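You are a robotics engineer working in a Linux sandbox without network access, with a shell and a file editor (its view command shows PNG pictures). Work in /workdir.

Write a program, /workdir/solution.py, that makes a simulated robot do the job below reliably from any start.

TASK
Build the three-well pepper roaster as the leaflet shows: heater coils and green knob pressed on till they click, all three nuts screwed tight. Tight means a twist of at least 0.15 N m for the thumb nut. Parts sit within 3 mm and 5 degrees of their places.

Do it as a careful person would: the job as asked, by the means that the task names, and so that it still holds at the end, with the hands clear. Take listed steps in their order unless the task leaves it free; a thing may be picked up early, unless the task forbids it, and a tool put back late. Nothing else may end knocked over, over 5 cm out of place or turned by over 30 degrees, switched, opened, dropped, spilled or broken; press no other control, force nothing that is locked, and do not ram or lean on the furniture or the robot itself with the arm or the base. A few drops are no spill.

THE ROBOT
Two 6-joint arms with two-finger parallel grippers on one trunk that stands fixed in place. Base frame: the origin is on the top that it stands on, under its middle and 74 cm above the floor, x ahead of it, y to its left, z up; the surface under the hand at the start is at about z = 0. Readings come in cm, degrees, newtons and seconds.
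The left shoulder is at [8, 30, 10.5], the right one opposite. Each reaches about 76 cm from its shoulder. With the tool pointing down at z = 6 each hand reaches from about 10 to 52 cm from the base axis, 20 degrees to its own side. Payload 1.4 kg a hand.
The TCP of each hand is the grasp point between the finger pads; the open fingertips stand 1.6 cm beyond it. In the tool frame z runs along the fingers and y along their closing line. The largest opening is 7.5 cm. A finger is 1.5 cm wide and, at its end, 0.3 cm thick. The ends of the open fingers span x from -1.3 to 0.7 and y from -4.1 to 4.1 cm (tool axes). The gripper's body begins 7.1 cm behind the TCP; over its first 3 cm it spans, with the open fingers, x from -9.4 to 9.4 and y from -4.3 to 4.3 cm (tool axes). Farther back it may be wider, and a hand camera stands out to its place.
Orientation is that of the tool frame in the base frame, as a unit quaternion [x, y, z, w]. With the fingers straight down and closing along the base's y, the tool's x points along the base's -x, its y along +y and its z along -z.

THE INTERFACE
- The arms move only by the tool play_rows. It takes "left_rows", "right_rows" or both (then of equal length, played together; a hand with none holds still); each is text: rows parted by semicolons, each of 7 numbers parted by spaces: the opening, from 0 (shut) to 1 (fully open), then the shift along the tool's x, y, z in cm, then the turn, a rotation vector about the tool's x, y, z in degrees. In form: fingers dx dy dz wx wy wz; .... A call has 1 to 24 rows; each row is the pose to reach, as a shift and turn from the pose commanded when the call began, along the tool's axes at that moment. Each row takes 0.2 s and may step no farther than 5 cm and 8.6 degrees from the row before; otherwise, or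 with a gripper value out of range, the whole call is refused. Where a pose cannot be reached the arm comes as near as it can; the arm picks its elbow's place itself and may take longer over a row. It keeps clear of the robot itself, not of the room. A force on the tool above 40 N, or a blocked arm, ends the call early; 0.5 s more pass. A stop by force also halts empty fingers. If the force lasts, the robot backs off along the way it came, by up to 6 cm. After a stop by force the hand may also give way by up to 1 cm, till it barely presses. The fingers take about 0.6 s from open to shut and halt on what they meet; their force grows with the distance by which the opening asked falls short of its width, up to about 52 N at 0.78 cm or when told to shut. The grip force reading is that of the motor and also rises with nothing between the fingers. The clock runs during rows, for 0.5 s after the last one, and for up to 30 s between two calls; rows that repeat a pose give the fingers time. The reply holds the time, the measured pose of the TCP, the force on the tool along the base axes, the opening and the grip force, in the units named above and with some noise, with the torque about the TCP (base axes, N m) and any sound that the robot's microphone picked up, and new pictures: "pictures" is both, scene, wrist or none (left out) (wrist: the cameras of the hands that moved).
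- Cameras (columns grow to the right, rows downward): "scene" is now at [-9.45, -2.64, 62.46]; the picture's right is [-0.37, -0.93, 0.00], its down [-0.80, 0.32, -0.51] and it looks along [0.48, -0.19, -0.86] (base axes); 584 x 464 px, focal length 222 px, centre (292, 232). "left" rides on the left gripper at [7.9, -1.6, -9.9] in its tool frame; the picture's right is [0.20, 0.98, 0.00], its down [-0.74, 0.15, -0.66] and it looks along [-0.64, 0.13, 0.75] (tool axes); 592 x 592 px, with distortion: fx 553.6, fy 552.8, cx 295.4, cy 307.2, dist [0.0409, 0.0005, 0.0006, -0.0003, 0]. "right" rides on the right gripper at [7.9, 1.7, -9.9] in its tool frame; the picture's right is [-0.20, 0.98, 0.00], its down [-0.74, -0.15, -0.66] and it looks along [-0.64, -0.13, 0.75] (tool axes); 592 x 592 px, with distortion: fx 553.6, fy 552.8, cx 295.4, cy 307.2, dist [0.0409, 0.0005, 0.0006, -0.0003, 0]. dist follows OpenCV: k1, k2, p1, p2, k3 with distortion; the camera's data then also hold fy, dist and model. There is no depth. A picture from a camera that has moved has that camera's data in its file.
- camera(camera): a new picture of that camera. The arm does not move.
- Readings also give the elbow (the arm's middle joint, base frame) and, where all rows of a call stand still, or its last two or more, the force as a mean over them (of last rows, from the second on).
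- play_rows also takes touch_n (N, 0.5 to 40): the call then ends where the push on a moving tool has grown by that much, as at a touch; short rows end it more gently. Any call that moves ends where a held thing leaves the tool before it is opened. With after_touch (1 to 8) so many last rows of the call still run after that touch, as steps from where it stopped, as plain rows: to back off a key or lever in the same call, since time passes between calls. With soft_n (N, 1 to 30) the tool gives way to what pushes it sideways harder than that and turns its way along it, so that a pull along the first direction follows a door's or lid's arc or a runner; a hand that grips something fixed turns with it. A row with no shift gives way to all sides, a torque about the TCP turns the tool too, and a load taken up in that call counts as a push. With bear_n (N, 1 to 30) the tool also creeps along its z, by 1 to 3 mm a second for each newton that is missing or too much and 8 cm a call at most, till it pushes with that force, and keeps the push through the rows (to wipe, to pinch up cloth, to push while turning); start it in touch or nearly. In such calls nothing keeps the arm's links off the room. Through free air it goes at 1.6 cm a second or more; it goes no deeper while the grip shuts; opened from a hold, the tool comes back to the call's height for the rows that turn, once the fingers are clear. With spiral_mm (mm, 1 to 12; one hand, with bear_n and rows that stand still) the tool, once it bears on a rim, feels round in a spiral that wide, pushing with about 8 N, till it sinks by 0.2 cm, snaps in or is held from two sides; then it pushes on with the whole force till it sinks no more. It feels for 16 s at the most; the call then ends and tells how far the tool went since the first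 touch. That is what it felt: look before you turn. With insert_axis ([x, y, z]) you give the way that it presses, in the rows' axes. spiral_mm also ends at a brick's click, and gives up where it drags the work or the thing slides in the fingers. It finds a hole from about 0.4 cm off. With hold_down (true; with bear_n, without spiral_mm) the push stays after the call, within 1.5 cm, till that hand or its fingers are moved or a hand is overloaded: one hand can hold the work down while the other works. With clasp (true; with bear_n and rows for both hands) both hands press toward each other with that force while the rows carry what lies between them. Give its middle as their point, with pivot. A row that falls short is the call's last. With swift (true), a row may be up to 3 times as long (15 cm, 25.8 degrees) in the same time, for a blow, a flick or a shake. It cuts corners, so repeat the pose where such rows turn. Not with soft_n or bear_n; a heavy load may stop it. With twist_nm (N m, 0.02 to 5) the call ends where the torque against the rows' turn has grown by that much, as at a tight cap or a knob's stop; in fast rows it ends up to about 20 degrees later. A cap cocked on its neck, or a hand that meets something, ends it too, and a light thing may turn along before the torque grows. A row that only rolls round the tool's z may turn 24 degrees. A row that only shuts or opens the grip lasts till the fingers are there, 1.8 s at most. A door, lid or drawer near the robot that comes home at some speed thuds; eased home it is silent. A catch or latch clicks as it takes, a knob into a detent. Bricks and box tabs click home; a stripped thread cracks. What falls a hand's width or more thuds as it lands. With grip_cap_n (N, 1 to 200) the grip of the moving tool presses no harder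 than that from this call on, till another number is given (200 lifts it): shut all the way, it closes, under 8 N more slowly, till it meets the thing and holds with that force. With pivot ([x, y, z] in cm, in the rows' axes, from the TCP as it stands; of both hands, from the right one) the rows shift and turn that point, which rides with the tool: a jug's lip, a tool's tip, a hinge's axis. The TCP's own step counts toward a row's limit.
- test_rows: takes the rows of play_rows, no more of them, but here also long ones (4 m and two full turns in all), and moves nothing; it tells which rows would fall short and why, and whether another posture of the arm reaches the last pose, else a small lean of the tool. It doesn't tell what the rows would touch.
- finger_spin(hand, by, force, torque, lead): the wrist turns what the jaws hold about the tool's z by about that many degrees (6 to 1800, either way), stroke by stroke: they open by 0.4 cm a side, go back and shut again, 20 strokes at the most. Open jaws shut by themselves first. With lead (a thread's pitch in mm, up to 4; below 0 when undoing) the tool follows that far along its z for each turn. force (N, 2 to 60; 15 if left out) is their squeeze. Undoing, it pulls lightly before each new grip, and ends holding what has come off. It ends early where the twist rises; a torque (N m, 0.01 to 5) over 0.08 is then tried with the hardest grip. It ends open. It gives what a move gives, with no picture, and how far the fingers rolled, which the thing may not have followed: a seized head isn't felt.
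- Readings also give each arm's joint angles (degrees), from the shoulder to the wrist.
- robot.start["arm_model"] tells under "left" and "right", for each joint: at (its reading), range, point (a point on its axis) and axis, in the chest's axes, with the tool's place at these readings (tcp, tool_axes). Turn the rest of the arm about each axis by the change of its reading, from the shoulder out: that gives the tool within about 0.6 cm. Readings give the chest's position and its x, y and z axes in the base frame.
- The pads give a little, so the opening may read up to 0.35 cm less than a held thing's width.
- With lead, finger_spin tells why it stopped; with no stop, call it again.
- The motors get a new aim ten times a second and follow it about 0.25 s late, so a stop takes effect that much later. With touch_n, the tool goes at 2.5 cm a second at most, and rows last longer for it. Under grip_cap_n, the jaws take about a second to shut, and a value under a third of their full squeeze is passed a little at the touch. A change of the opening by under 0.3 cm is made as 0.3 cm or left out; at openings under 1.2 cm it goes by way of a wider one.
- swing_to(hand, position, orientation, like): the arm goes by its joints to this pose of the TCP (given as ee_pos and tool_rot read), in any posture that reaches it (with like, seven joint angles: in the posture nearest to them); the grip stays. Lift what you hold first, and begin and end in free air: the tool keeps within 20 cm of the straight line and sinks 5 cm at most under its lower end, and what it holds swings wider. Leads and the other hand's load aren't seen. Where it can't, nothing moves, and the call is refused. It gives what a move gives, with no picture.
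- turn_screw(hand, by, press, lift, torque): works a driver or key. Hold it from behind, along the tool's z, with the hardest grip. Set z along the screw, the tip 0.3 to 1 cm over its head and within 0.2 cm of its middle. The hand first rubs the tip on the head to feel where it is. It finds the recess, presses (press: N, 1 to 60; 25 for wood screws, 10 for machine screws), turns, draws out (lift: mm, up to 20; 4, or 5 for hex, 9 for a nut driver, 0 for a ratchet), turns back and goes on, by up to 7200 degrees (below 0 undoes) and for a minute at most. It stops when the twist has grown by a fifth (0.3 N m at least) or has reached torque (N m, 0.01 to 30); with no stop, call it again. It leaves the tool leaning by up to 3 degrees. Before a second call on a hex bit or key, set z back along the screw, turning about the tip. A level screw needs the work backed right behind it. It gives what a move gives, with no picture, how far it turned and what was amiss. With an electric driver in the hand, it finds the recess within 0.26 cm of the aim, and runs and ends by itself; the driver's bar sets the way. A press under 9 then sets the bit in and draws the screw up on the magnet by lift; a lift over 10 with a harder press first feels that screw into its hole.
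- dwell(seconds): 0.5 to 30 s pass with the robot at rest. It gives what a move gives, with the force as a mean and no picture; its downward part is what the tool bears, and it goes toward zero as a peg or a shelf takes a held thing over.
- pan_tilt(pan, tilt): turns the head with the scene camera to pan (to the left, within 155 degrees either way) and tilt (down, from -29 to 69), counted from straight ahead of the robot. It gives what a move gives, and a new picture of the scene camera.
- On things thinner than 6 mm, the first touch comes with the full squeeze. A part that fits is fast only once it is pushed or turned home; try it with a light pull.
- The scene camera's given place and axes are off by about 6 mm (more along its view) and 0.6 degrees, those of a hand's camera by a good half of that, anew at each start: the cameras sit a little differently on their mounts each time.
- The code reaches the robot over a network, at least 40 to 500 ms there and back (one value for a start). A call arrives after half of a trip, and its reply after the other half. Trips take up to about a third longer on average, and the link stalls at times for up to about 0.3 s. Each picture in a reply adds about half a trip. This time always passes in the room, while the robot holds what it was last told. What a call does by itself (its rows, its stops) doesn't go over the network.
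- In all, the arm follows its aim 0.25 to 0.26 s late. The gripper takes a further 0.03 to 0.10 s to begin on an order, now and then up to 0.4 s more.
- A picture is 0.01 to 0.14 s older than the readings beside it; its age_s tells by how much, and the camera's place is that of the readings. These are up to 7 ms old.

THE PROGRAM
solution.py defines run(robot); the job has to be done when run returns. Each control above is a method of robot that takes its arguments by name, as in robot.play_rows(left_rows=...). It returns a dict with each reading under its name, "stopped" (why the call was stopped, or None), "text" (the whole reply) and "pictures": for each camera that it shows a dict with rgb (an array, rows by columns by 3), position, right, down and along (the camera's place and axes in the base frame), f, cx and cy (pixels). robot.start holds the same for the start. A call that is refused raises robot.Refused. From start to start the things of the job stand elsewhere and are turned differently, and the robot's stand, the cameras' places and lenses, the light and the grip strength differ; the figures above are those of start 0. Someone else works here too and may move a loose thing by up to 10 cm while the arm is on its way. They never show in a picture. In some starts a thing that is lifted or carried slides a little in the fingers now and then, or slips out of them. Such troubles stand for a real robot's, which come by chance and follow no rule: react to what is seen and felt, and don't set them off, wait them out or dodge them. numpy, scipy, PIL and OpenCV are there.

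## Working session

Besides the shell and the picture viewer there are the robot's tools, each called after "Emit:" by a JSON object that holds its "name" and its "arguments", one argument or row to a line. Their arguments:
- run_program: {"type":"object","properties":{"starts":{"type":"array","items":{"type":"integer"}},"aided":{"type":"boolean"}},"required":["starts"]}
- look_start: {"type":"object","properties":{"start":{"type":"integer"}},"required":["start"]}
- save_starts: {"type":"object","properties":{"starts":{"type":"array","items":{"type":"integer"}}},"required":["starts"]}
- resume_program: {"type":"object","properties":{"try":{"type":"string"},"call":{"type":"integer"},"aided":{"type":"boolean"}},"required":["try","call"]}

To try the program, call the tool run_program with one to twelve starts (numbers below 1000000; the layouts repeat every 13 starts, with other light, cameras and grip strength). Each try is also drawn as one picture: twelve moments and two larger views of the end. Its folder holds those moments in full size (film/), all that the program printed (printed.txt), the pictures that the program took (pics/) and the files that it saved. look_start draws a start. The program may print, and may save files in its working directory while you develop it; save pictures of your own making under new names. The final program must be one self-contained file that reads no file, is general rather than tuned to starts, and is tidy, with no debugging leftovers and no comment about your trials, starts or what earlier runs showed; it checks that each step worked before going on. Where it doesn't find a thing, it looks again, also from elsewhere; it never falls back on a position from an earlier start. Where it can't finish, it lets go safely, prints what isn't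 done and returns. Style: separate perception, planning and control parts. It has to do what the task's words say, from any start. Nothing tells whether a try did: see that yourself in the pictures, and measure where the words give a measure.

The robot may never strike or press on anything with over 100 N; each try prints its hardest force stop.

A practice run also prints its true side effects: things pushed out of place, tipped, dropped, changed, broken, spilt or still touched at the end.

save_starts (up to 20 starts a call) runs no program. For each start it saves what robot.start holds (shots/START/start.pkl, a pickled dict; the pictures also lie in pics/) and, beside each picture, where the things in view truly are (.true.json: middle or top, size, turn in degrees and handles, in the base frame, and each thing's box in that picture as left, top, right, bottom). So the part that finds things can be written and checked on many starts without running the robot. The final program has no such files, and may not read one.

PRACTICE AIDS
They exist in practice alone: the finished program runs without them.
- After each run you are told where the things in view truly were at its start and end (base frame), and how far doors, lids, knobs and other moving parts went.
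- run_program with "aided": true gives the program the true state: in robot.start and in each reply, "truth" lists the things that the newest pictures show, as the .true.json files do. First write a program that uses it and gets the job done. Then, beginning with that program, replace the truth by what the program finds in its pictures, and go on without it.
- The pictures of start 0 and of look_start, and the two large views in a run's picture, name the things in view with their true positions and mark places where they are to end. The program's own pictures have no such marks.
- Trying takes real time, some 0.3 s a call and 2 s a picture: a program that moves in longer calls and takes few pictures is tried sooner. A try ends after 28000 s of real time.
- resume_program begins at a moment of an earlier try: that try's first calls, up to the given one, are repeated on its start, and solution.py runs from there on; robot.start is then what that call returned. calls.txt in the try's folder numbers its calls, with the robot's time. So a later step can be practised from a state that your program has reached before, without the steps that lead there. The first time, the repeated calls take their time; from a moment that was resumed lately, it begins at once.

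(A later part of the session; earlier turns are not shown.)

```bash
cd /workdir/runs; for s in 0 1 2 4 6 7 8 11; do echo "== $s"; grep -E "END|identify|TIPPED|retry|put down|stuck|setback|case failed|recover|lose" 030_start$s/log.txt | cut -c1-170; done
```

```text
== 0
  [39] lose well [ 20.52 -58.73  11.5 ]
TIPPED well 85 5 [ 15. -57.]
  [53] identify well True [ 14.61 -56.06   2.99] tilt 90 axis 156 TRUE [14.8, -55.9] [-1.2, 7.2] tilt 90 yaw 67.0
END 55 well [ 14.61 -56.06   2.99] 0 TRUE [14.8, -55.9] [-1.2, 7.2] tilt 90 yaw 67.0
END 57 well [ 14.61 -56.06   2.99] 180 TRUE [14.8, -55.9] [-1.2, 7.2] tilt 90 yaw 67.0
  [79] put down well [19.22 -2.41  5.58] tilt 0
  [82] identify well True [19.38 -2.79  5.59] tilt 0 axis -55 TRUE [19.2, -2.6] [0.0, 11.2] tilt 0 yaw -65.0
  [92] lose knob [ 18.99 -14.22  -0.04]
retry the knob is not where it was
  [92 t=271] recover [(4.4, [18.7, -14.1, 2.1])]
  [105] identify knob True [ 19.06 -14.24   0.82] tilt 180 axis -113 TRUE [19.2, -14.0] [0.0, 1.8] tilt 0 yaw -111.0
  [107] identify knob True [ 19.12 -14.29   0.82] tilt 180 axis -113 TRUE [19.2, -14.0] [0.0, 1.8] tilt 0 yaw -111.0
retry the fingers do not get round the knob
  [117 t=372] recover [(4.4, [18.4, -14.5, 3.1])]
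  [119] lose lid [10.48 -9.85 -0.  ]
  [121] identify lid True [  5.94 -14.64   1.61] tilt 0 axis 144 TRUE [6.3, -14.6] [0.0, 3.2] tilt 0 yaw -57.0
  [124] identify knob True [ 19.1  -14.22   0.82] tilt 180 axis -78 TRUE [19.2, -14.0] [0.0, 1.8] tilt 0 yaw -111.0
  [126] identify knob True [ 19.01 -14.2    0.82] tilt 180 axis -121 TRUE [19.2, -14.0] [0.0, 1.8] tilt 0 yaw -111.0
  [135] lose knob [ 19.31 -14.34   1.65]
retry the knob is not where it was
  [135 t=446] recover [(4.4, [18.8, -14.0, 1.9])]
  [147] identify knob True [ 19.08 -14.27   0.82] tilt 180 axis -117 TRUE [19.2, -14.0] [0.0, 1.8] tilt 0 yaw -111.0
  [149] identify knob True [ 19.06 -14.26   0.82] tilt 180 axis -115 TRUE [19.2, -14.0] [0.0, 1.8] tilt 0 yaw -111.0
    if part.known and part.fallen and kind in EITHER_END and lean(part.frame)<120:
== 1
  [32] lose nut [36.02 29.97 14.33]
TIPPED nut 85 8 [35. 29.]
  [38] identify nut True [23.84 23.84  0.65] tilt 0 axis -112 TRUE [23.4, 24.2] [0.0, 1.4] tilt 0 yaw 23.0
  [56] lose lid [39.2  31.14 21.07]
TIPPED lid 100 12 [37. 31.]
  [60] identify lid True [31.63 31.1   1.7 ] tilt 138 axis 2 TRUE [31.4, 31.5] [-2.1, 5.4] tilt 137 yaw -159.0
  [62] identify lid True [31.66 31.2   1.7 ] tilt 138 axis 1 TRUE [31.4, 31.5] [-2.1, 5.4] tilt 137 yaw -159.0
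  [99] put down coil [ 22.94 -37.01   3.7 ] tilt 0
  [102] identify coil True [ 22.96 -36.99   3.7 ] tilt 0 axis 67 TRUE [22.9, -36.3] [0.0, 7.4] tilt 0 yaw 168.0
stuck [31.83 31.01  1.7 ] -1.1349325264600256
== 2
  [34] lose knob [23.42  6.06 13.63]
TIPPED knob 88 8 [23.  5.]
  [38] identify knob True [18.26 -2.84  1.31] tilt 90 axis 16 TRUE [18.0, -2.7] [0.0, 1.8] tilt 180 yaw 36.0
END 42 knob [18.26 -2.84  1.31] 0 TRUE [18.0, -2.7] [0.0, 1.8] tilt 180 yaw 36.0
END 46 knob [18.26 -2.84  1.31] 180 TRUE [18.0, -2.7] [0.0, 1.8] tilt 180 yaw 36.0
  [56] lose knob [18.77 -2.79  1.31]
case failed knob the knob is not where it was
  [56 t=179] recover [(4.4, [17.6, -3.3, 2.0])]
  [69] identify knob True [18.31 -2.65  0.82] tilt 180 axis 51 TRUE [18.0, -2.7] [0.0, 1.8] tilt 180 yaw 36.0
  [71] identify knob True [18.39 -2.69  0.82] tilt 180 axis 42 TRUE [18.0, -2.7] [0.0, 1.8] tilt 180 yaw 36.0
  [88] lose nut [23.44  5.89 12.86]
TIPPED nut 85 8 [23.  5.]
  [93] identify nut True [ 21.28 -45.59   0.65] tilt 0 axis -112 TRUE [21.5, -45.2] [0.0, 1.4] tilt 0 yaw -115.0
== 4
  [14] lose well [40.03 45.46 -0.  ]
retry something beside the coil has been moved
  [14 t=48] recover [(7.5, [29.9, 45.3, 13.1])]
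  [18] identify well True [42.83 41.51  5.58] tilt 0 axis -73 TRUE [42.9, 39.8] [0.0, 11.2] tilt 0 yaw -69.0
  [34] lose coil [ 22.47 -15.63  23.69]
TIPPED coil 85 16 [ 25. -13.]
  [40] identify coil True [29.59 -6.47  3.7 ] tilt 0 axis -126 TRUE [30.9, 21.1] [0.0, 7.4] tilt 0 yaw -97.0
  [59] lose lid [ 26.73 -54.02  14.75]
TIPPED lid 100 8 [ 25. -53.]
  [64] lose lid [56.16 -1.47  3.22]
  [64] identify lid False [56.16 -1.47  1.61] tilt 180 axis 179 TRUE [20.4, 32.9] [0.0, 3.2] tilt 0 yaw -109.0
  [72] identify lid True [ 19.91 -50.41   1.7 ] tilt 138 axis -18 TRUE [6.5, 12.6] [0.0, 3.2] tilt 0 yaw -66.0
  [74] identify lid True [ 20.04 -50.37   1.7 ] tilt 138 axis -21 TRUE [6.5, 12.6] [0.0, 3.2] tilt 0 yaw -66.0
  [97] put down plate [ 35.03 -41.06   1.38] tilt 0
  [100] identify plate True [ 35.14 -40.97   1.38] tilt 0 axis -123 TRUE [27.5, -36.8] [0.0, 2.8] tilt 0 yaw -72.0
stuck [ 20.23 -50.21   1.7 ] -22.483215325574864
== 6
  [32] lose well [46.24 18.05 13.14]
TIPPED well 88 5 [43. 23.]
  [37] identify well True [42.01 24.03  2.98] tilt 90 axis 121 TRUE [40.9, 25.3] [-0.3, 6.3] tilt 90 yaw 32.0
END 39 well [42.01 24.03  2.98] 0 TRUE [40.9, 25.3] [-0.3, 6.3] tilt 90 yaw 32.0
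END 42 well [42.01 24.03  2.98] 180 TRUE [40.9, 25.3] [-0.3, 6.3] tilt 90 yaw 32.0
  [66] put down well [35.11 35.03  2.99] tilt 90
  [69] identify well True [35.01 35.53  2.99] tilt 90 axis -96 TRUE [33.8, 36.3] [-0.3, 6.3] tilt 90 yaw 175.0
  [89] put down well [21.22 16.96  5.58] tilt 0
  [92] identify well True [21.26 16.92  5.58] tilt 0 axis -80 TRUE [20.2, 17.9] [0.0, 11.2] tilt 0 yaw -153.0
  [110] lose lid [36.89 35.91 21.55]
TIPPED lid 100 12 [35. 35.]
  [133] lose lid [49.98 38.43  2.89]
  [133] identify lid False [48.91 38.34  1.7 ] tilt 138 axis -175 TRUE [46.9, 39.5] [-2.1, 5.4] tilt 137 yaw -151.0
  [143] lose lid [49.49 38.38  2.89]
  [143] identify lid False [48.42 38.28  1.7 ] tilt 138 axis -175 TRUE [46.9, 39.5] [-2.1, 5.4] tilt 137 yaw -151.0
  [153] lose lid [49.56 38.42  2.89]
  [153] identify lid False [48.49 38.33  1.7 ] tilt 138 axis -175 TRUE [46.9, 39.5] [-2.1, 5.4] tilt 137 yaw -151.0
  [171] lose lid [49.81 38.24  2.89]
  [171] identify lid False [48.74 38.15  1.7 ] tilt 138 axis -176 TRUE [46.9, 39.5] [-2.1, 5.4] tilt 137 yaw -151.0
  [181] lose lid [49.57 38.68  2.89]
  [181] identify lid False [48.5  38.57  1.7 ] tilt 138 axis -175 TRUE [46.9, 39.5] [-2.1, 5.4] tilt 137 yaw -151.0
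  [193] lose lid [49.57 38.29  2.89]
  [193] identify lid False [48.5 38.2  1.7] tilt 138 axis -175 TRUE [46.9, 39.5] [-2.1, 5.4] tilt 137 yaw -151.0
 setback 193 not found
  [193 t=592] recover [(7.5, [44.2, 36.6, 10.6])]
  [212] lose lid [49.86 38.44  2.89]
  [212] identify lid False [48.79 38.35  1.7 ] tilt 138 axis -175 TRUE [46.9, 39.5] [-2.1, 5.4] tilt 137 yaw -151.0
  [222] lose lid [49.72 38.52  2.89]
  [222] identify lid False [48.65 38.43  1.7 ] tilt 138 axis -175 TRUE [46.9, 39.5] [-2.1, 5.4] tilt 137 yaw -151.0
  [234] identify lid True [48.56 38.21  1.7 ] tilt 138 axis -175 TRUE [46.9, 39.5] [-2.1, 5.4] tilt 137 yaw -151.0
  [236] identify lid True [48.57 38.3   1.7 ] tilt 138 axis -175 TRUE [46.9, 39.5] [-2.1, 5.4] tilt 137 yaw -151.0
stuck [48.57 38.3   1.7 ] -174.99259466868918
== 7
  [42] lose coil [38.14 25.04 19.6 ]
TIPPED coil 88 12 [35. 27.]
  [55] identify coil True [34.71 27.07  3.5 ] tilt 90 axis 143 TRUE [35.1, 26.7] [-1.4, 8.4] tilt 90 yaw 53.0
END 57 coil [34.71 27.07  3.5 ] 0 TRUE [35.1, 26.7] [-1.4, 8.4] tilt 90 yaw 53.0
  [78] put down coil [35.16 35.08  3.5 ] tilt 90
  [81] identify coil True [35.46 35.2   3.5 ] tilt 90 axis -96 TRUE [35.9, 34.8] [-1.4, 8.3] tilt 90 yaw 173.0
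  [104] put down coil [40.64 23.12  3.7 ] tilt 0
  [107] identify coil True [40.67 23.55  3.7 ] tilt 0 axis -148 TRUE [40.8, 23.1] [0.0, 7.4] tilt 0 yaw 176.0
  [125] lose knob [26.17  8.24 10.94]
TIPPED knob 85 5 [25.  7.]
  [130] identify knob True [25.36  6.03  0.82] tilt 180 axis 83 TRUE [25.2, 5.8] [0.0, 1.8] tilt 180 yaw 0.0
  [149] put down knob [21.01 19.16  1.31] tilt 90
  [153] identify knob True [20.52 18.6   1.31] tilt 90 axis 72 TRUE [20.6, 18.2] [-0.4, 3.1] tilt 90 yaw -18.0
  [174] put down knob [34.74 30.85  0.78] tilt 0
  [177] identify knob True [35.88 31.19  0.78] tilt 0 axis -74 TRUE [36.2, 30.8] [0.0, 1.8] tilt 0 yaw -74.0
== 8
  [32] lose lid [ 34.15 -41.9   11.89]
TIPPED lid 100 5 [ 33. -43.]
  [36] lose lid [ 28.   -46.27   2.89]
  [36] identify lid False [ 28.86 -45.62   1.7 ] tilt 138 axis 37 TRUE [28.8, -46.1] [-2.5, 5.8] tilt 137 yaw 157.0
  [66] identify lid True [ 28.92 -45.81   1.7 ] tilt 138 axis 36 TRUE [28.8, -46.1] [-2.5, 5.8] tilt 137 yaw 157.0
  [68] identify lid True [ 28.94 -45.74   1.7 ] tilt 138 axis 37 TRUE [28.8, -46.1] [-2.5, 5.8] tilt 137 yaw 157.0
  [90] put down lid [ 24.35 -52.22   1.61] tilt 0
  [93] identify lid True [ 24.73 -51.37   1.61] tilt 0 axis -148 TRUE [24.5, -51.5] [0.0, 3.2] tilt 0 yaw -35.0
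  [111] lose coil [36.4  44.64 21.87]
TIPPED coil 85 12 [33. 43.]
  [115] identify coil True [23.2 39.2  3.7] tilt 0 axis -98 TRUE [28.7, 30.7] [0.0, 7.4] tilt 0 yaw -105.0
== 11
  [26] lose nut [15.31 -2.03 13.47]
TIPPED nut 85 8 [15. -3.]
  [30] lose nut [ 10.76 -11.93   1.1 ]
  [30] identify nut False [ 11.08 -12.54   1.1 ] tilt 90 axis -63 TRUE [18.2, -10.5] [0.0, 1.4] tilt 0 yaw -98.0
  [36] identify nut True [ 18.2  -11.24   0.65] tilt 0 axis -17 TRUE [18.2, -10.5] [0.0, 1.4] tilt 0 yaw -98.0
  [50] lose knob [13.22  3.66 -0.04]
retry the knob is not where it was
  [50 t=154] recover [(4.4, [13.2, 3.6, 2.4])]
  [63] identify knob True [13.27  3.57  0.82] tilt 180 axis -76 TRUE [13.6, 4.3] [0.0, 1.8] tilt 0 yaw -101.0
  [65] identify knob True [13.31  3.53  0.82] tilt 180 axis -81 TRUE [13.6, 4.3] [0.0, 1.8] tilt 0 yaw -101.0
  [70] lose knob [13.31  3.53  1.65]
retry the knob is not where it was
  [70 t=243] recover [(4.4, [13.0, 2.8, 7.3])]
  [83] identify knob True [13.32  3.57  0.82] tilt 180 axis -63 TRUE [13.6, 4.3] [0.0, 1.8] tilt 0 yaw -101.0
  [85] identify knob True [13.32  3.54  0.82] tilt 180 axis -83 TRUE [13.6, 4.3] [0.0, 1.8] tilt 0 yaw -101.0
  [89] lose knob [13.32  3.54  1.65]
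retry the knob is not where it was
  [89 t=330] recover [(4.4, [12.7, 3.0, 7.5])]
  [102] identify knob True [13.33  3.56  0.82] tilt 180 axis -75 TRUE [13.6, 4.3] [0.0, 1.8] tilt 0 yaw -101.0
  [104] identify knob True [13.34  3.56  0.82] tilt 180 axis -62 TRUE [13.6, 4.3] [0.0, 1.8] tilt 0 yaw -101.0
    if part.known and part.fallen and kind in EITHER_END and lean(part.frame)<120:
```

```bash
cd /workdir/dev; cat p8_job.py
```

```text
# ======================================================================================
# The job: looking for the parts
# ======================================================================================
SAFE_HEIGHT, MOST_LOOKS = 24.0, 12


class Scout:
    """Moves the cameras about till the parts are known."""

    def __init__(self, rig):
        self.rig, self.world = rig, rig.world

    def take_in(self, view):
        """Checks all the known parts that a view shows, and searches it for the others."""
        self.world.find_all(view, self.world.built())
        self.world.check_loose(view)
        for kind in COUNTS:
            self.world.search(view, kind)
        if len(self.world.built()) == 1:
            self.world.orient_base(view)
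        self.world.take_bounds()
        self.world.note_searched(view)
        if view.camera.carrier is None:
            self.world.note_leaflet(view)

    def look_at(self, target, distance, elevations=(50, 65, 85), azimuths=range(0, 360, 30), sides=SHOULDER):
        """The view of a point from a hand's camera, or None if no arm can get there."""
        floor = max([0.0] + [part.body.height for part in self.world.missing()])
        for side in sorted(sides, key=lambda side: abs(flat_distance(SHOULDER[side], target) - 28)):
            arm = self.rig.use(side)
            space = arm.space(floor)
            choices = chain(space.viewpoints(target, distance, elevations, azimuths),
                            space.viewpoints(target, 0.75 * distance, (45, 60, 75), azimuths))
            for joints in islice(choices, 3):
                try:
                    arm.travel(joints, WIDEST, floor)
                except Trouble:
                    continue
                return arm.view()
        return None

    def overlook(self, swing=None):
        """The scene camera's view with the arms drawn in."""
        for arm in self.rig.arms.values():
            arm.park(swing)
        return self.rig.view("scene")

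    def search(self):
        """Looks for whatever is missing: from above, with the arms one way and the other, then from close by."""
        for swing in (None, 20.0):
            if self.world.missing():
                self.take_in(self.overlook(swing))
        for count in range(MOST_LOOKS):
            spot = self.world.likeliest_spot(self.world.missing()[0]) if self.world.missing() else None
            if spot is None:
                break
            view = self.look_at(spot, 40.0, (60, 75, 88) if count % 2 else (75, 88))
            if view is not None:
                self.take_in(view)

    def measure_base(self):
        """Both hands see the base from close by, which also tells how each arm is off its readings."""
        for side in SHOULDER:
            view = self.look_at(self.world.base.place + 6 * UP, 34.0, sides=[side])
            if view is not None:
                self.take_in(view)

    def survey(self):
        for arm in self.rig.arms.values():
            self.rig.view(arm.side, self.rig.robot.start)
            arm.withdraw(30.0)
        for _ in range(2):
            self.search()
            if self.world.base.known:
                return self.measure_base()
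            self.world.unsearched[:] = 1.0
        raise Trouble("the base is not to be found")

    def follow_base(self):
        """Finds the base again after it has been moved, by the largest thing on it."""
        view, base = self.overlook(), self.world.base
        outer = max(self.world.built(), key=lambda part: self.world.edges_in_view(view, part))
        base.loosen(spread_of((5, 5, 0), (0, 0, 8)))
        self.world.find(view, outer, (0,))
        self.world.find_all(view, self.world.built())

    def examine(self, part):
        """Looks from close by how a suspect part rests. The ends of one that lies show best along its axis."""
        distance = 19.0 + part.body.height
        for _ in range(2):
            endwise = part.fallen and lean(part.frame) < 120
            azimuths = bearing(part.frame[:3, 2]) + np.array([0, 25, -25, 180, 155, 205]) if endwise else range(0, 360, 30)
            view = (self.look_at(part.body.middle, distance, (40, 55), azimuths)
                    or self.look_at(part.body.middle, distance + 5, (50, 65, 80)))
            if view is not None:
                self.world.find_all(view, self.world.built())
                self.world.identify(view, part)
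            if view is None or endwise or not (part.known and part.fallen):
                break
        part.suspect = not part.known

    def refresh(self, kind):
        """Makes sure that the picture of the table is up to date before a part of this kind is fetched."""
        self.take_in(self.rig.view("scene"))
        for _ in range(3):
            if self.world.missing():
                self.search()
            suspects = [part for part in self.world.parts if part.known and part.suspect]
            for part in suspects:
                self.examine(part)
            if all(part.known for part in suspects):
                break
        if self.world.missing(kind):
            self.world.unsearched[:] = 1.0


# ======================================================================================
# The job: taking a part and fitting it
# ======================================================================================
NUDGES = [(0, 0, 0), (0, 0, 0), (0.16, 0, 0), (-0.16, 0, 0), (0, 0.16, 0), (0, -0.16, 0)]
PRESSES, LIGHT_PULL = (8, 15, 22, 28, 33, 37, 52), 4.5
RUNNING_GRIP, TIGHT, STIFFENING, WRIST_FRICTION = 20, 0.25, 0.09, 0.15


class BaseMoved(Trouble):
    """The base is not where it was."""


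def holds(arm, width):
    return abs(arm.hand.gap + 0.1 - width) < min(0.45, 0.5 * width)


class Fitter:
    def __init__(self, rig):
        self.rig, self.world, self.base = rig, rig.world, rig.world.base

    def look(self, arm, part):
        """Finds a part with the hand's camera. At the base, all that is built tells where the hand is."""
        view = arm.view()
        if part.carrier is None:
            seen = self.world.is_there(view, part)
            if seen and self.world.check_loose(view, without=[part]):
                raise Trouble(f"something beside the {part.kind} has been moved")
            return seen
        fits = self.world.find_all(view, [other for other in self.world.built() if other is not part])
        if fits and max(fit.share for fit in fits.values()) < 0.2:
            raise BaseMoved("the base is not where it was")
        return self.world.find(view, part, least_share=0.35).good

    def height(self, part, goal):
        """How far a part is above a pose on the base."""
        return part.place[2] - (self.base.frame @ goal)[2, 3]

    def tool_for(self, part, goal, lift=0.0):
        """Where the tool has to be for the held part to be this far above a pose on the base."""
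        return shifted(self.base.frame @ goal, lift * UP) @ inverse(part.relative)

    @staticmethod
    def check_hold(arm, part):
        if not holds(arm, part.width):
            raise Trouble(f"the fingers do not hold the {part.kind}")

    def keep_sight(self, arm, part):
        if not self.look(arm, part):
            self.world.lose(part)
            raise Trouble(f"the {part.kind} is not where it was")

    def pick(self, arm, part, plan):
        hold, part.width = plan.hold, plan.width
        lift, within = clearing_lift(part.body, part.frame @ hold), np.clip(0.3 * (plan.opening - plan.width), 0.1, 0.2)
        part.failed_grasps.append((plan.side, plan.pitch))
        arm.go_above(part.frame @ hold, (lift + 3, lift + 1.5, lift), plan.opening)
        for count in range(4):
            self.keep_sight(arm, part)
            if count and arm.miss(shifted(part.frame @ hold, (lift - 0.4) * UP)) < 1.3 * within:
                break
            arm.settle(shifted(part.frame @ hold, (lift - 0.4) * UP), within)
        part.suspect = part.carrier is None
        arm.ease(part.frame @ hold, 0.4)
        self.keep_sight(arm, part)
        if arm.miss(part.frame @ hold) > 0.25 and arm.hand.frame[2, 3] < (part.frame @ hold)[2, 3] + 0.5:
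            arm.settle(part.frame @ hold, 0.2, tries=2)
        if arm.miss(part.frame @ hold) > 0.45:
            raise Trouble(f"the fingers do not get round the {part.kind}")
        relative = inverse(arm.hand.frame) @ part.frame
        arm.grip(0.0)
        self.check_hold(arm, part)
        squared = pose(rotation=aligning(relative[:3, 2], unit(relative[:3, 2] * (1, 0, 1)))) @ relative
        squared[1, 3] = np.sign(relative[1, 3]) * GRIPS[part.kind].aside
        part.ride(arm.hand, squared)
        arm.load = part
        arm.rise(2.5)
        self.check_hold(arm, part)
        self.world.find(arm.view(), part, least_share=0.35)

    def bring(self, arm):
        """Carries the held part over its seat. Gives the pose on the base that it is to take."""
        part, top = arm.load, GRIPS[arm.load.kind].gates[0] + HOVER
        stance = seat_stance(Space(self.world, arm.side, None, [part]), part.kind, self.base.frame @ pose(part.seat),
                             inverse(part.relative), least_gap=-0.3)
        if stance is None:
            raise Trouble(f"the {arm.side} arm cannot set the {part.kind} down")
        goal = pose(part.seat, about_z(stance.yaw))
        arm.go_above(self.tool_for(part, goal), top + np.array([5.0 if part.kind == "knob" else 2.5, 1.5, 0.5, 0.0]))
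        self.check_hold(arm, part)
        part.loosen(part.play)
        self.look(arm, part)
        arm.settle(self.tool_for(part, goal, top), 0.15, tries=2)
        self.look(arm, part)
        return goal

    def align(self, arm, goal, lift):
        """Holds the part exactly over a pose, as checked in a picture."""
        for _ in range(3):
            arm.settle(self.tool_for(arm.load, goal, lift), 0.06)
            self.look(arm, arm.load)
            if arm.miss(self.tool_for(arm.load, goal, lift)) < 0.09:
                break

    def sink(self, arm, goal, gate, bottom):
        """Lowers the part through a gate in short stages. Tells whether it followed."""
        part, first = arm.load, max(gate - 0.8, bottom)
        for level in np.linspace(first, bottom, 1 + int(np.ceil((first - bottom) / 2.5))):
            tool = self.tool_for(part, goal, level)
            arm.ease(tool, 0.15 if level == first else 0.45, CALMING[3::2])
            if self.height(part, goal) > level + 0.35 and GRIPS[part.kind].coax:
                arm.push(tool, part.place, np.r_[np.full(16, GRIPS[part.kind].coax), np.zeros(5)], 1.1)
            if self.height(part, goal) > level + 0.35:
                return False
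        return True

    def lower(self, arm, goal):
        """Threads the held part through its gates. Where it hangs, it is lifted and tried again a little aside."""
        grip = GRIPS[arm.load.kind]
        for gate, bottom in zip(grip.gates, [gate + 0.5 for gate in grip.gates[1:]] + [grip.rest - 0.1]):
            for nudge in NUDGES:
                self.align(arm, shifted(goal, nudge), gate + 0.35)
                if self.sink(arm, shifted(goal, nudge), gate, bottom):
                    break
                arm.rise(max(gate + 0.6 - self.height(arm.load, goal), 0.3))
                arm.load.loosen(arm.load.play)
                self.base.loosen(0.3 * self.base.play)
                self.look(arm, arm.load)
            else:
                raise Trouble(f"the {arm.load.kind} does not go in")

    def press(self, arm, goal):
        """Pushes the held part home, harder and harder till it clicks. Without a click, a light pull tells."""
        part, before = arm.load, 0.0
        tool = shifted(arm.hand.frame, -max(self.height(part, goal), 0.0) * UP)
        for force in PRESSES:
            if "snap" in str(arm.sounds):
                break
            stopped = arm.push(tool, part.place, np.r_[np.linspace(before, force, 4)[1:], force], 0.5)
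            before = 0.0 if stopped else force
        arm.push(tool, part.place, np.linspace(before, 0, 5))
        if "snap" not in str(arm.sounds):
            pressed = self.height(part, goal)
            arm.push(tool, part.place, np.full(12, -LIGHT_PULL), 1.0)
            if self.height(part, goal) > pressed + 0.2 or pressed > 0.3:
                raise Trouble(f"the {part.kind} did not click")
            arm.push(tool, part.place, np.zeros(3))

    @staticmethod
    def let_go(arm, part, opening):
        arm.load = None
        arm.grip(opening)
        arm.rise(clearing_lift(part.body, arm.hand.frame))

    def sits_right(self, arm, part):
        """Looks whether a part that has been let go rests on its seat."""
        part.loosen(spread_of((0, 0, 0.1), 0))
        seen = self.look(arm, part)
        off = part.relative[:3, 3] - part.seat
        return seen and off[2] < GRIPS[part.kind].rest + 0.25 and np.hypot(*off[:2]) < 0.3 and lean(part.relative) < 4

    def fit(self, arm):
        """Puts the held part in its place and checks that it sits there."""
        part, pressed = arm.load, arm.load.kind in PRESSED
        goal = self.bring(arm)
        arm.sounds = []
        self.lower(arm, goal)
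        if pressed:
            self.press(arm, goal)
        part.sit_on(self.base, goal if pressed else shifted(goal, 0.93 * GRIPS[part.kind].rest * UP))
        part.seated = part.fast = pressed
        self.let_go(arm, part, GRIPS[part.kind].release)
        self.base.loosen(0.2 * self.base.play)
        if not (self.sits_right(arm, part) or pressed):
            arm.withdraw(arm.hand.frame[2, 3] + 4)
            if not self.sits_right(arm, part):
                raise Trouble(f"the {part.kind} does not sit right")
        part.seated, part.fast = True, part.kind != "nut"

    def put_down(self, arm):
        """Sets the held part on a free spot of the table, upright if that can be done."""
        part, opening = arm.load, min(arm.load.width + 1.8, WIDEST)
        found = plan_setting_down(Space(self.world, arm.side, None, [part]), part.kind, inverse(part.relative), opening,
                                  free_spots(self.world, part))
        if found is None:
            raise Trouble(f"there is no room to put the {part.kind} down")
        tool = found[1]
        arm.go_above(tool, (5, 3, 1.5))
        part.loosen(part.play)
        self.world.find(arm.view(), part, least_share=0.35)
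        tool = off_table(shifted(tool, -Body(SHAPES[part.kind], tool @ part.relative).levels[0] * UP))
        arm.settle(shifted(tool, 1.2 * UP), 0.2, tries=2)
        arm.ease(shifted(tool, -0.3 * UP), 0.2)
        part.suspect = True
        part.rest_at(part.frame if lean(part.frame) > 70 else pose(part.place), 0.5)
        self.let_go(arm, part, opening)

    def screw(self, nut):
        """Turns a nut that sits on its rod, stroke by stroke, till it is tight."""
        opening, goal = GRIPS["nut"].opening, pose(nut.seat)
        side, grasp, first, last = plan_turning([Space(self.world, side, None, [nut], alone=True) for side in SHOULDER],
                                                self.base.frame @ goal)
        arm, yaw, free_twists = self.rig.use(side), (first + last) / 2, []

        def tool(angle):
            return self.base.frame @ goal @ pose(max(self.height(nut, goal), NUT_GRIP_LIFT) * UP, about_z(angle)) @ grasp

        def stroke(start, end, gap, **options):
            count = 1 + int(abs(end - start) / 7.5)
            shares = np.r_[0.0, 0.4, np.arange(1, count), count - 0.4, count] / count
            arm.sweep([tool(start + share * (end - start)) for share in shares], gap, 0.0 if gap else 1.5, nut.place, **options)
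            return end

        arm.go_above(tool(yaw), (3.5, 2.5, 1.8), opening)
        self.look(arm, nut)
        arm.settle(tool(yaw), 0.12, tries=3)
        for count in range(int(3600 / (first - last))):
            stroke(yaw, first, opening)
            if count % 3 == 0:
                self.look(arm, nut)
            arm.grip(0.0)
            self.check_hold(arm, nut)
            yaw = stroke(first, first - 20, 0.0)
            free_twists.append(min(arm.twist, WRIST_FRICTION))
            twists = [arm.twist - np.median(free_twists)]
            while max(twists[-3:]) > STIFFENING and max(twists) < TIGHT and yaw - 7 > last:
                yaw = stroke(yaw, yaw - 7, 0.0)
                twists.append(arm.twist - np.median(free_twists))
            log('    stroke',count,'%.0f'%(first-last),'free %.2f'%np.median(free_twists),np.array(twists),'h %.2f'%self.height(nut,goal))
            if max(twists) >= TIGHT and self.height(nut, goal) < 0.2:
                nut.sit_on(self.base, goal)
                nut.fast = True
                return self.let_go(arm, nut, GRIPS["nut"].release)
            yaw = stroke(yaw, last, 0.0, grip_cap_n=RUNNING_GRIP)
            nut.local = shifted(nut.local, -np.clip(self.height(nut, goal), 0.0, (first - last) / 360 * THREAD_PITCH) * UP)
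            nut.loosen(spread_of((0, 0, 0.03), 0))
            arm.grip(opening)
        raise Trouble("the nut did not get tight")


# ======================================================================================
# The job: the leaflet's steps
# ======================================================================================
STEPS = ("coil", "well", "shell", "plate", "nut", "lid", "knob")
MOST_SETBACKS, TRIES_IN_HAND = 10, 2


class Job:
    def __init__(self, robot):
        self.rig = Rig(robot)
        self.world, self.arms = self.rig.world, self.rig.arms
        self.scout, self.fitter = Scout(self.rig), Fitter(self.rig)
        self.tries_in_hand = 0

    def undone(self, kind):
        return [part for part in self.world.parts if part.kind == kind and not part.fast]

    def shift(self, part):
        """Picks a part up only to put it down elsewhere. Tells whether there was a way to."""
        plan = plan_shifting(self.world, part)
        if plan is not None:
            self.tries_in_hand = TRIES_IN_HAND
            part.awkward_places.append(part.body.middle)
            self.fitter.pick(self.rig.use(plan.side), part, plan)
        return plan is not None

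    def fetch(self, kind):
        """Picks up the next part of a kind.

        One that has fallen over, or that no arm can bring to its seat, is first stood on a better spot.
        If it cannot even be taken, its nearest neighbour is moved away.
        """
        self.scout.refresh(kind)
        loose = [part for part in self.undone(kind) if part.known]
        if not loose:
            raise Trouble(f"a {kind} is not to be found")
        if any(self.shift(part) for part in loose if part.fallen):
            return
        part, seat, plan = (loose[0], None, None) if all(part.fallen for part in loose) else next_transfer(self.world, kind)
        if plan is not None:
            part.seat, self.tries_in_hand = seat, 0
            self.fitter.pick(self.rig.use(plan.side), part, plan)
        elif not any(map(self.shift, [part] * (not part.fallen) + self.world.neighbours(part))):
            raise Trouble(f"no arm can take the {kind}")

    def advance(self, kind):
        """Does the next thing toward having all parts of a kind in place."""
        busy = [arm for arm in self.arms.values() if arm.load is not None]
        on_rods = [part for part in self.undone(kind) if part.seated]
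        if busy and self.tries_in_hand < TRIES_IN_HAND:
            self.tries_in_hand += 1
            self.fitter.fit(busy[0])
        elif busy:
            self.fitter.put_down(busy[0])
        elif on_rods:
            self.fitter.screw(on_rods[0])
        else:
            self.fetch(kind)

    def recover(self, trouble):
        """Takes stock of what the hands hold, and draws them clear of the work."""
        for arm in self.arms.values():
            if arm.load is not None and not holds(arm, arm.load.width):
                self.world.lose(arm.load)
                arm.load = None
            if arm.load is None and arm.opening == 0:
                arm.grip(min(arm.hand.gap + 1.8, WIDEST))
            arm.withdraw(SAFE_HEIGHT + (0.0 if arm.load is None else GRIPS[arm.load.kind].tip - 4))
        if isinstance(trouble, BaseMoved):
            self.scout.follow_base()

    def step(self, kind):
        """One of the leaflet's steps, taken up again after each setback."""
        setbacks, trouble = 0, None
        for _ in range(4 * (COUNTS[kind] + MOST_SETBACKS)):
            try:
                if trouble is not None:
                    self.recover(trouble)
                if not self.undone(kind):
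                    return
                trouble = None
                self.advance(kind)
            except (Trouble, self.rig.robot.Refused) as error:
                setbacks, trouble = setbacks + 1, error
                print(f"Setback: {error}.")
                if setbacks > MOST_SETBACKS:
                    break
        raise Trouble(f"the step with the {kind} cannot be finished")

    def build(self):
        self.scout.survey()
        for kind in STEPS:
            self.step(kind)

    def wind_up(self):
        """Puts down what is still held, and takes the hands clear."""
        for arm in self.arms.values():
            try:
                if arm.load is not None:
                    self.fitter.put_down(arm)
                arm.withdraw(SAFE_HEIGHT)
                arm.park()
            except (Trouble, self.rig.robot.Refused) as error:
                print(f"The {arm.side} hand could not be taken clear: {error}.")

    def report(self):
        left = [f"{len(self.undone(kind))} {kind}(s)" for kind in STEPS if self.undone(kind)]
        print("Not fitted: " + ", ".join(left) + "." if left else "The roaster is built.")


def run(robot):
    job = Job(robot)
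    try:
        job.build()
    except (Trouble, robot.Refused) as error:
        print(f"Stopped: {error}.")
    job.wind_up()
    job.report()
```

```bash
cd /workdir/dev; cat dv.py sl.py sr.py; grep -n -B14 "lose knob" ../runs/030_start0/log.txt | head -40 | cut -c1-200; grep -n -B12 "50\] lose knob" ../runs/030_start11/log.txt | cut -c1-200
```

```text
import sys,json,copy,pickle,time,glob,os
for _f in sorted(glob.glob('/workdir/dev/p[0-9]_*.py')): exec(compile(open(_f).read(),_f,'exec'))
np.set_printoptions(precision=2,suppress=True,linewidth=200)
def loadp(f):
    d=json.load(open(f+'.json')); d['rgb']=cv2.imread(f+'.png')[:,:,::-1]; return d
def draw(v,outs,sc=1,rot=True,text=''):
    im=cv2.resize(np.clip(v.rgb,0,255).astype(np.uint8),None,fx=sc,fy=sc,interpolation=cv2.INTER_CUBIC).copy()
    h=cv2.resize(v.hidden.astype(np.uint8),im.shape[1::-1],interpolation=cv2.INTER_NEAREST)
    im[(h>0)&(cv2.erode(h,np.ones((3,3)))==0)]=(255,0,255)
    for o in outs:
        if not len(o): continue
        off,w=o.search(3)
        for p,a,b in zip(o.pixels,off,w):
            c=(0,255,0) if b>0.2 and abs(a)<1 else (255,255,0) if b>0.2 else (255,0,0)
            q=((p+0.5)*sc-0.5).round().astype(int); cv2.rectangle(im,tuple(q),tuple(q+(1 if sc>1 else 0)),c,-1)
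    im=np.ascontiguousarray(im[::-1,::-1]) if rot and im.shape[0]==im.shape[1] else im
    cv2.putText(im,text,(4,14),0,0.45,(255,255,0),1)
    return im
def drawall(W,v,sc=1,text='',sp=4):
    return draw(v,[body_outline(v,p.body,W.bodies([p]),sp) for p in W.parts if p.known],sc,text=text)
def sheet(ims,cols,out='/tmp/m1.png'):
    h=max(i.shape[0] for i in ims); w=max(i.shape[1] for i in ims)
    W=np.zeros((h*((len(ims)+cols-1)//cols),w*min(cols,len(ims)),3),np.uint8)
    for k,i in enumerate(ims): W[k//cols*h:k//cols*h+i.shape[0],k%cols*w:k%cols*w+i.shape[1]]=i
    cv2.imwrite(out,W[:,:,::-1])
KIND={'roaster base':'base','clay well':'well','heater coil':'coil','roaster shell':'shell','roaster top plate':'plate','well lid':'lid','thumb nut':'nut','green knob':'knob'}
def read_pose(r,s): return pose(r[s+'_ee_pos'],Rotation.from_quat(r[s+'_tool_rot']).as_matrix())
def world_of(r):
    W=World()
    for s,h in W.hands.items(): h.read(joints_for(s,read_pose(r,s)),np.zeros(6),r[s+'_finger_gap'])
    return W
def truth_frame(t):
    T=pose([*t['centre'][:2],t['foot_top_z'][0]],about_z(t['yaw']+90))
    return T@pose([2.1,0,0]) if t['name']=='roaster base' else T
#END
sys.modules.setdefault('solmod',sys.modules[__name__])
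def lv(run,tag):
    return lf(glob.glob(f'/workdir/runs/{run}/v{tag}_*.pkl')[0])
def lf(f):
    d=pickle.load(open(f,'rb'))
    if np.asarray(d['picture']['rgb']).ndim<3: d['picture']['rgb']=cv2.imdecode(d['picture']['rgb'],1)
    return d
def crop(run,tag,x,y,w,s=480):
    im=np.ascontiguousarray(np.asarray(lv(run,tag)['picture']['rgb'])[::-1,::-1]); return (255*(cv2.resize(im[y:y+w,x:x+w],(s,s),interpolation=cv2.INTER_CUBIC)/255.)**.75).astype(np.uint8)
def ck(path):
    return pickle.load(open(glob.glob('/workdir/runs/'+path)[0],'rb'))[0]
def redraw(run,tag,sc=1):
    d=lv(run,tag); W=d['world']; v=W.view(d['name'],d['picture']); W.mask_robot(v)
    for p in W.parts:
        if p.known and v.covers(p.body): W.find(v,p)
    return drawall(W,v,sc,tag)
from dv import *
# show fits: args run:tag:kind[:x,y]
ims=[]
for a in sys.argv[1:]:
    run,tag,kind,*xy=a.split(':'); d=lv(run,tag); W=d['world']; v=W.view(d['name'],d['picture']); W.mask_robot(v)
    ps=[p for p in W.parts if p.kind==kind and p.known]
    p=min(ps,key=lambda p:flat_distance(p.place,eval(xy[0])) if xy else np.linalg.norm(p.place-v.eye))
    f=W.find(v,p,least_share=0.0); o=body_outline(v,p.body,W.bodies([p]),4)
    im=draw(v,[o],1,rot=False); c=v.project(carry(p.frame,UP*p.body.height/2)); r=int(np.clip(2.6*max(p.body.radius,p.body.height/2)*v.focal[0]/v.depth(p.place),60,592))
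    im=cv2.resize(cv2.getRectSubPix(im,(r,r),tuple(map(float,c))),(330,330),interpolation=cv2.INTER_CUBIC)
    im=np.ascontiguousarray(im if d['name']=='scene' else im[::-1,::-1]); cv2.putText(im,'%s %.2f/%d'%(a[4:],f.share,f.count),(4,14),0,0.45,(255,255,0),1); ims.append(im)
sheet(ims,4)
from dv import *
# raw pictures: run:tag ... (optional size first)
a=sys.argv[1:]; s=int(a.pop(0)) if a[0].isdigit() else 440; ims=[]
for x in a:
    run,tag=x.split(':'); d=lv(run,tag); im=np.asarray(d['picture']['rgb']); im=im if d['name']=='scene' else im[::-1,::-1]
    im=(255*(cv2.resize(np.ascontiguousarray(im),(s*im.shape[1]//im.shape[0],s),interpolation=cv2.INTER_AREA)/255.)**.75).astype(np.uint8); cv2.putText(im,x,(4,14),0,0.45,(255,255,0),1); ims.append(im)
sheet(ims,1350//ims[0].shape[1])
217-     083_scene well 0.87/85 [ 0.29  0.06 -0.36  0.04 -0.18 -0.  ]
218-     083_scene well 0.85/72 [ 0.45 -0.12 -0.42 -0.14  0.34 -0.  ]
219-[83 t=241] pick knob [ 19.01 -14.21] right pitch -20 yaw -208 roll 0 merit 2.5 2.1
220-     087_right knob 0.65/45 [ 0.06  0.09  0.04  0.1  -0.02  0.03]
221-     087_right lid 0.79/104 [ 0.16 -0.02 -0.   -0.04 -0.33 -0.1 ]
222-     087_right well 0.76/25 [-0.21  0.08  0.01  0.09  0.1   0.17]
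223-    [88] ease right miss 0.25 [-0.19 -0.13 -0.01 -0.55  0.05 -0.35] F [-0.2 -0.4 -0.6]
224-    [89] ease right miss 0.10 [ 0.35  0.26 -0.2   0.21  0.08  0.36] F [ 0.  -0.4 -0.1]
225-     090_right knob 0.68/57 [ 0.01 -0.09 -0.06 -0.01  0.1  -0.04]
226-     090_right lid 0.49/40 [ 0.05 -0.03  0.01  0.03  0.03 -0.01]
227-     090_right well 0.67/12 [-0.   -0.01 -0.01 -0.02  0.   -0.  ]
228-    [91] ease right miss 0.08 [ 0.28 -0.01  0.07 -0.03  0.02 -0.04] F [ 0.5  1.  -0.8]
229-     092_right knob 0.34/33! [-0.07  0.11 -0.01  0.04  0.03  0.  ]
230-     092_right knob 0.20/19! [-0.02  0.01  0.01  0.01 -0.03  0.01]
231:  [92] lose knob [ 18.99 -14.22  -0.04]
--
361-     126_right knob 0.55/36 [-0.07  0.03 -0.   -0.04  0.02  0.  ]
362-  [126] identify knob True [ 19.01 -14.2    0.82] tilt 180 axis -121 TRUE [19.2, -14.0] [0.0, 1.8] tilt 0 yaw -111.0
363-[127 t=421] pick knob [ 19.01 -14.2 ] left pitch 35 yaw -41 roll -0 merit 1.0 1.4
364-     130_left knob 0.70/53 [ 0.61  0.03  0.34 -0.26 -0.62  0.36]
365-     130_left shell 0.89/173 [-0.02 -0.11  0.03  0.08 -0.15 -0.09]
366-     130_left coil 0.70/108 [-0.04  0.18  0.09  0.13 -0.15 -0.05]
367-    [131] ease left miss 0.38 [ 0.15 -0.09  0.28 -1.15  0.14  0.36] F [-0.1  1.2 -0.2]
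368-    [132] ease left miss 0.09 [-0.18 -0.03  0.1  -0.04 -0.24 -0.08] F [-0.9  1.1  1.2]
369-     133_left knob 0.51/51 [ 0.08  0.02  0.07 -0.07  0.01  0.06]
370-     133_left shell 0.91/94 [ 0.2  -0.14 -0.11 -0.06  0.09  0.05]
371-     133_left coil 0.59/54 [-0.03  0.03 -0.03 -0.08 -0.12  0.02]
372-    [134] ease left miss 0.05 [ 0.05  0.27 -0.38  0.31  0.18  0.1 ] F [-0.4 -1.1  1.5]
373-     135_left knob 0.29/31! [-0.   -0.01  0.02 -0.03  0.03 -0.  ]
374-     135_left knob 0.29/31! [-0.   -0.01  0.02 -0.03  0.03 -0.  ]
375:  [135] lose knob [ 19.31 -14.34   1.65]
126-     038_scene well 0.85/78 [ 0.17  0.13 -0.23 -0.09  0.03  0.  ]
127-     038_scene knob 0.95/46 [-0.29 -0.05  0.8  -0.01 -0.83 -0.  ]
128-     038_scene nut 0.69/29 [ 0.27 -0.05 -0.92 -0.22 -1.15  0.  ]
129-     038_scene nut 0.71/28 [ 0.8  -0.29 -1.75 -0.12 -0.13 -0.  ]
130-[40 t=127] pick knob [13.32  3.61] left pitch -20 yaw -100 roll 0 merit 2.7 2.2
131-     044_left knob 0.57/38 [-0.6  -0.02 -0.32 -0.01  0.17  0.05]
132-    [46] ease left miss 0.41 [ 0.13  0.25  0.56 -0.17 -0.63  0.02] F [0.2 0.7 1.1]
133-    [47] ease left miss 0.12 [ 0.02  0.27  0.2  -0.17  0.1   0.17] F [-0.6  0.9 -0.9]
134-     048_left knob 0.56/46 [-0.07 -0.06 -0.01 -0.11 -0.19 -0.06]
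135-    [49] ease left miss 0.20 [ 0.06 -0.31 -0.15  0.68  0.24  0.02] F [0.3 1.  0.8]
136-     050_left knob 0.25/22! [-0.04 -0.   -0.05 -0.08 -0.24 -0.03]
137-     050_left knob 0.25/22! [-0.04 -0.   -0.05 -0.08 -0.24 -0.03]
138:  [50] lose knob [13.22  3.66 -0.04]
```

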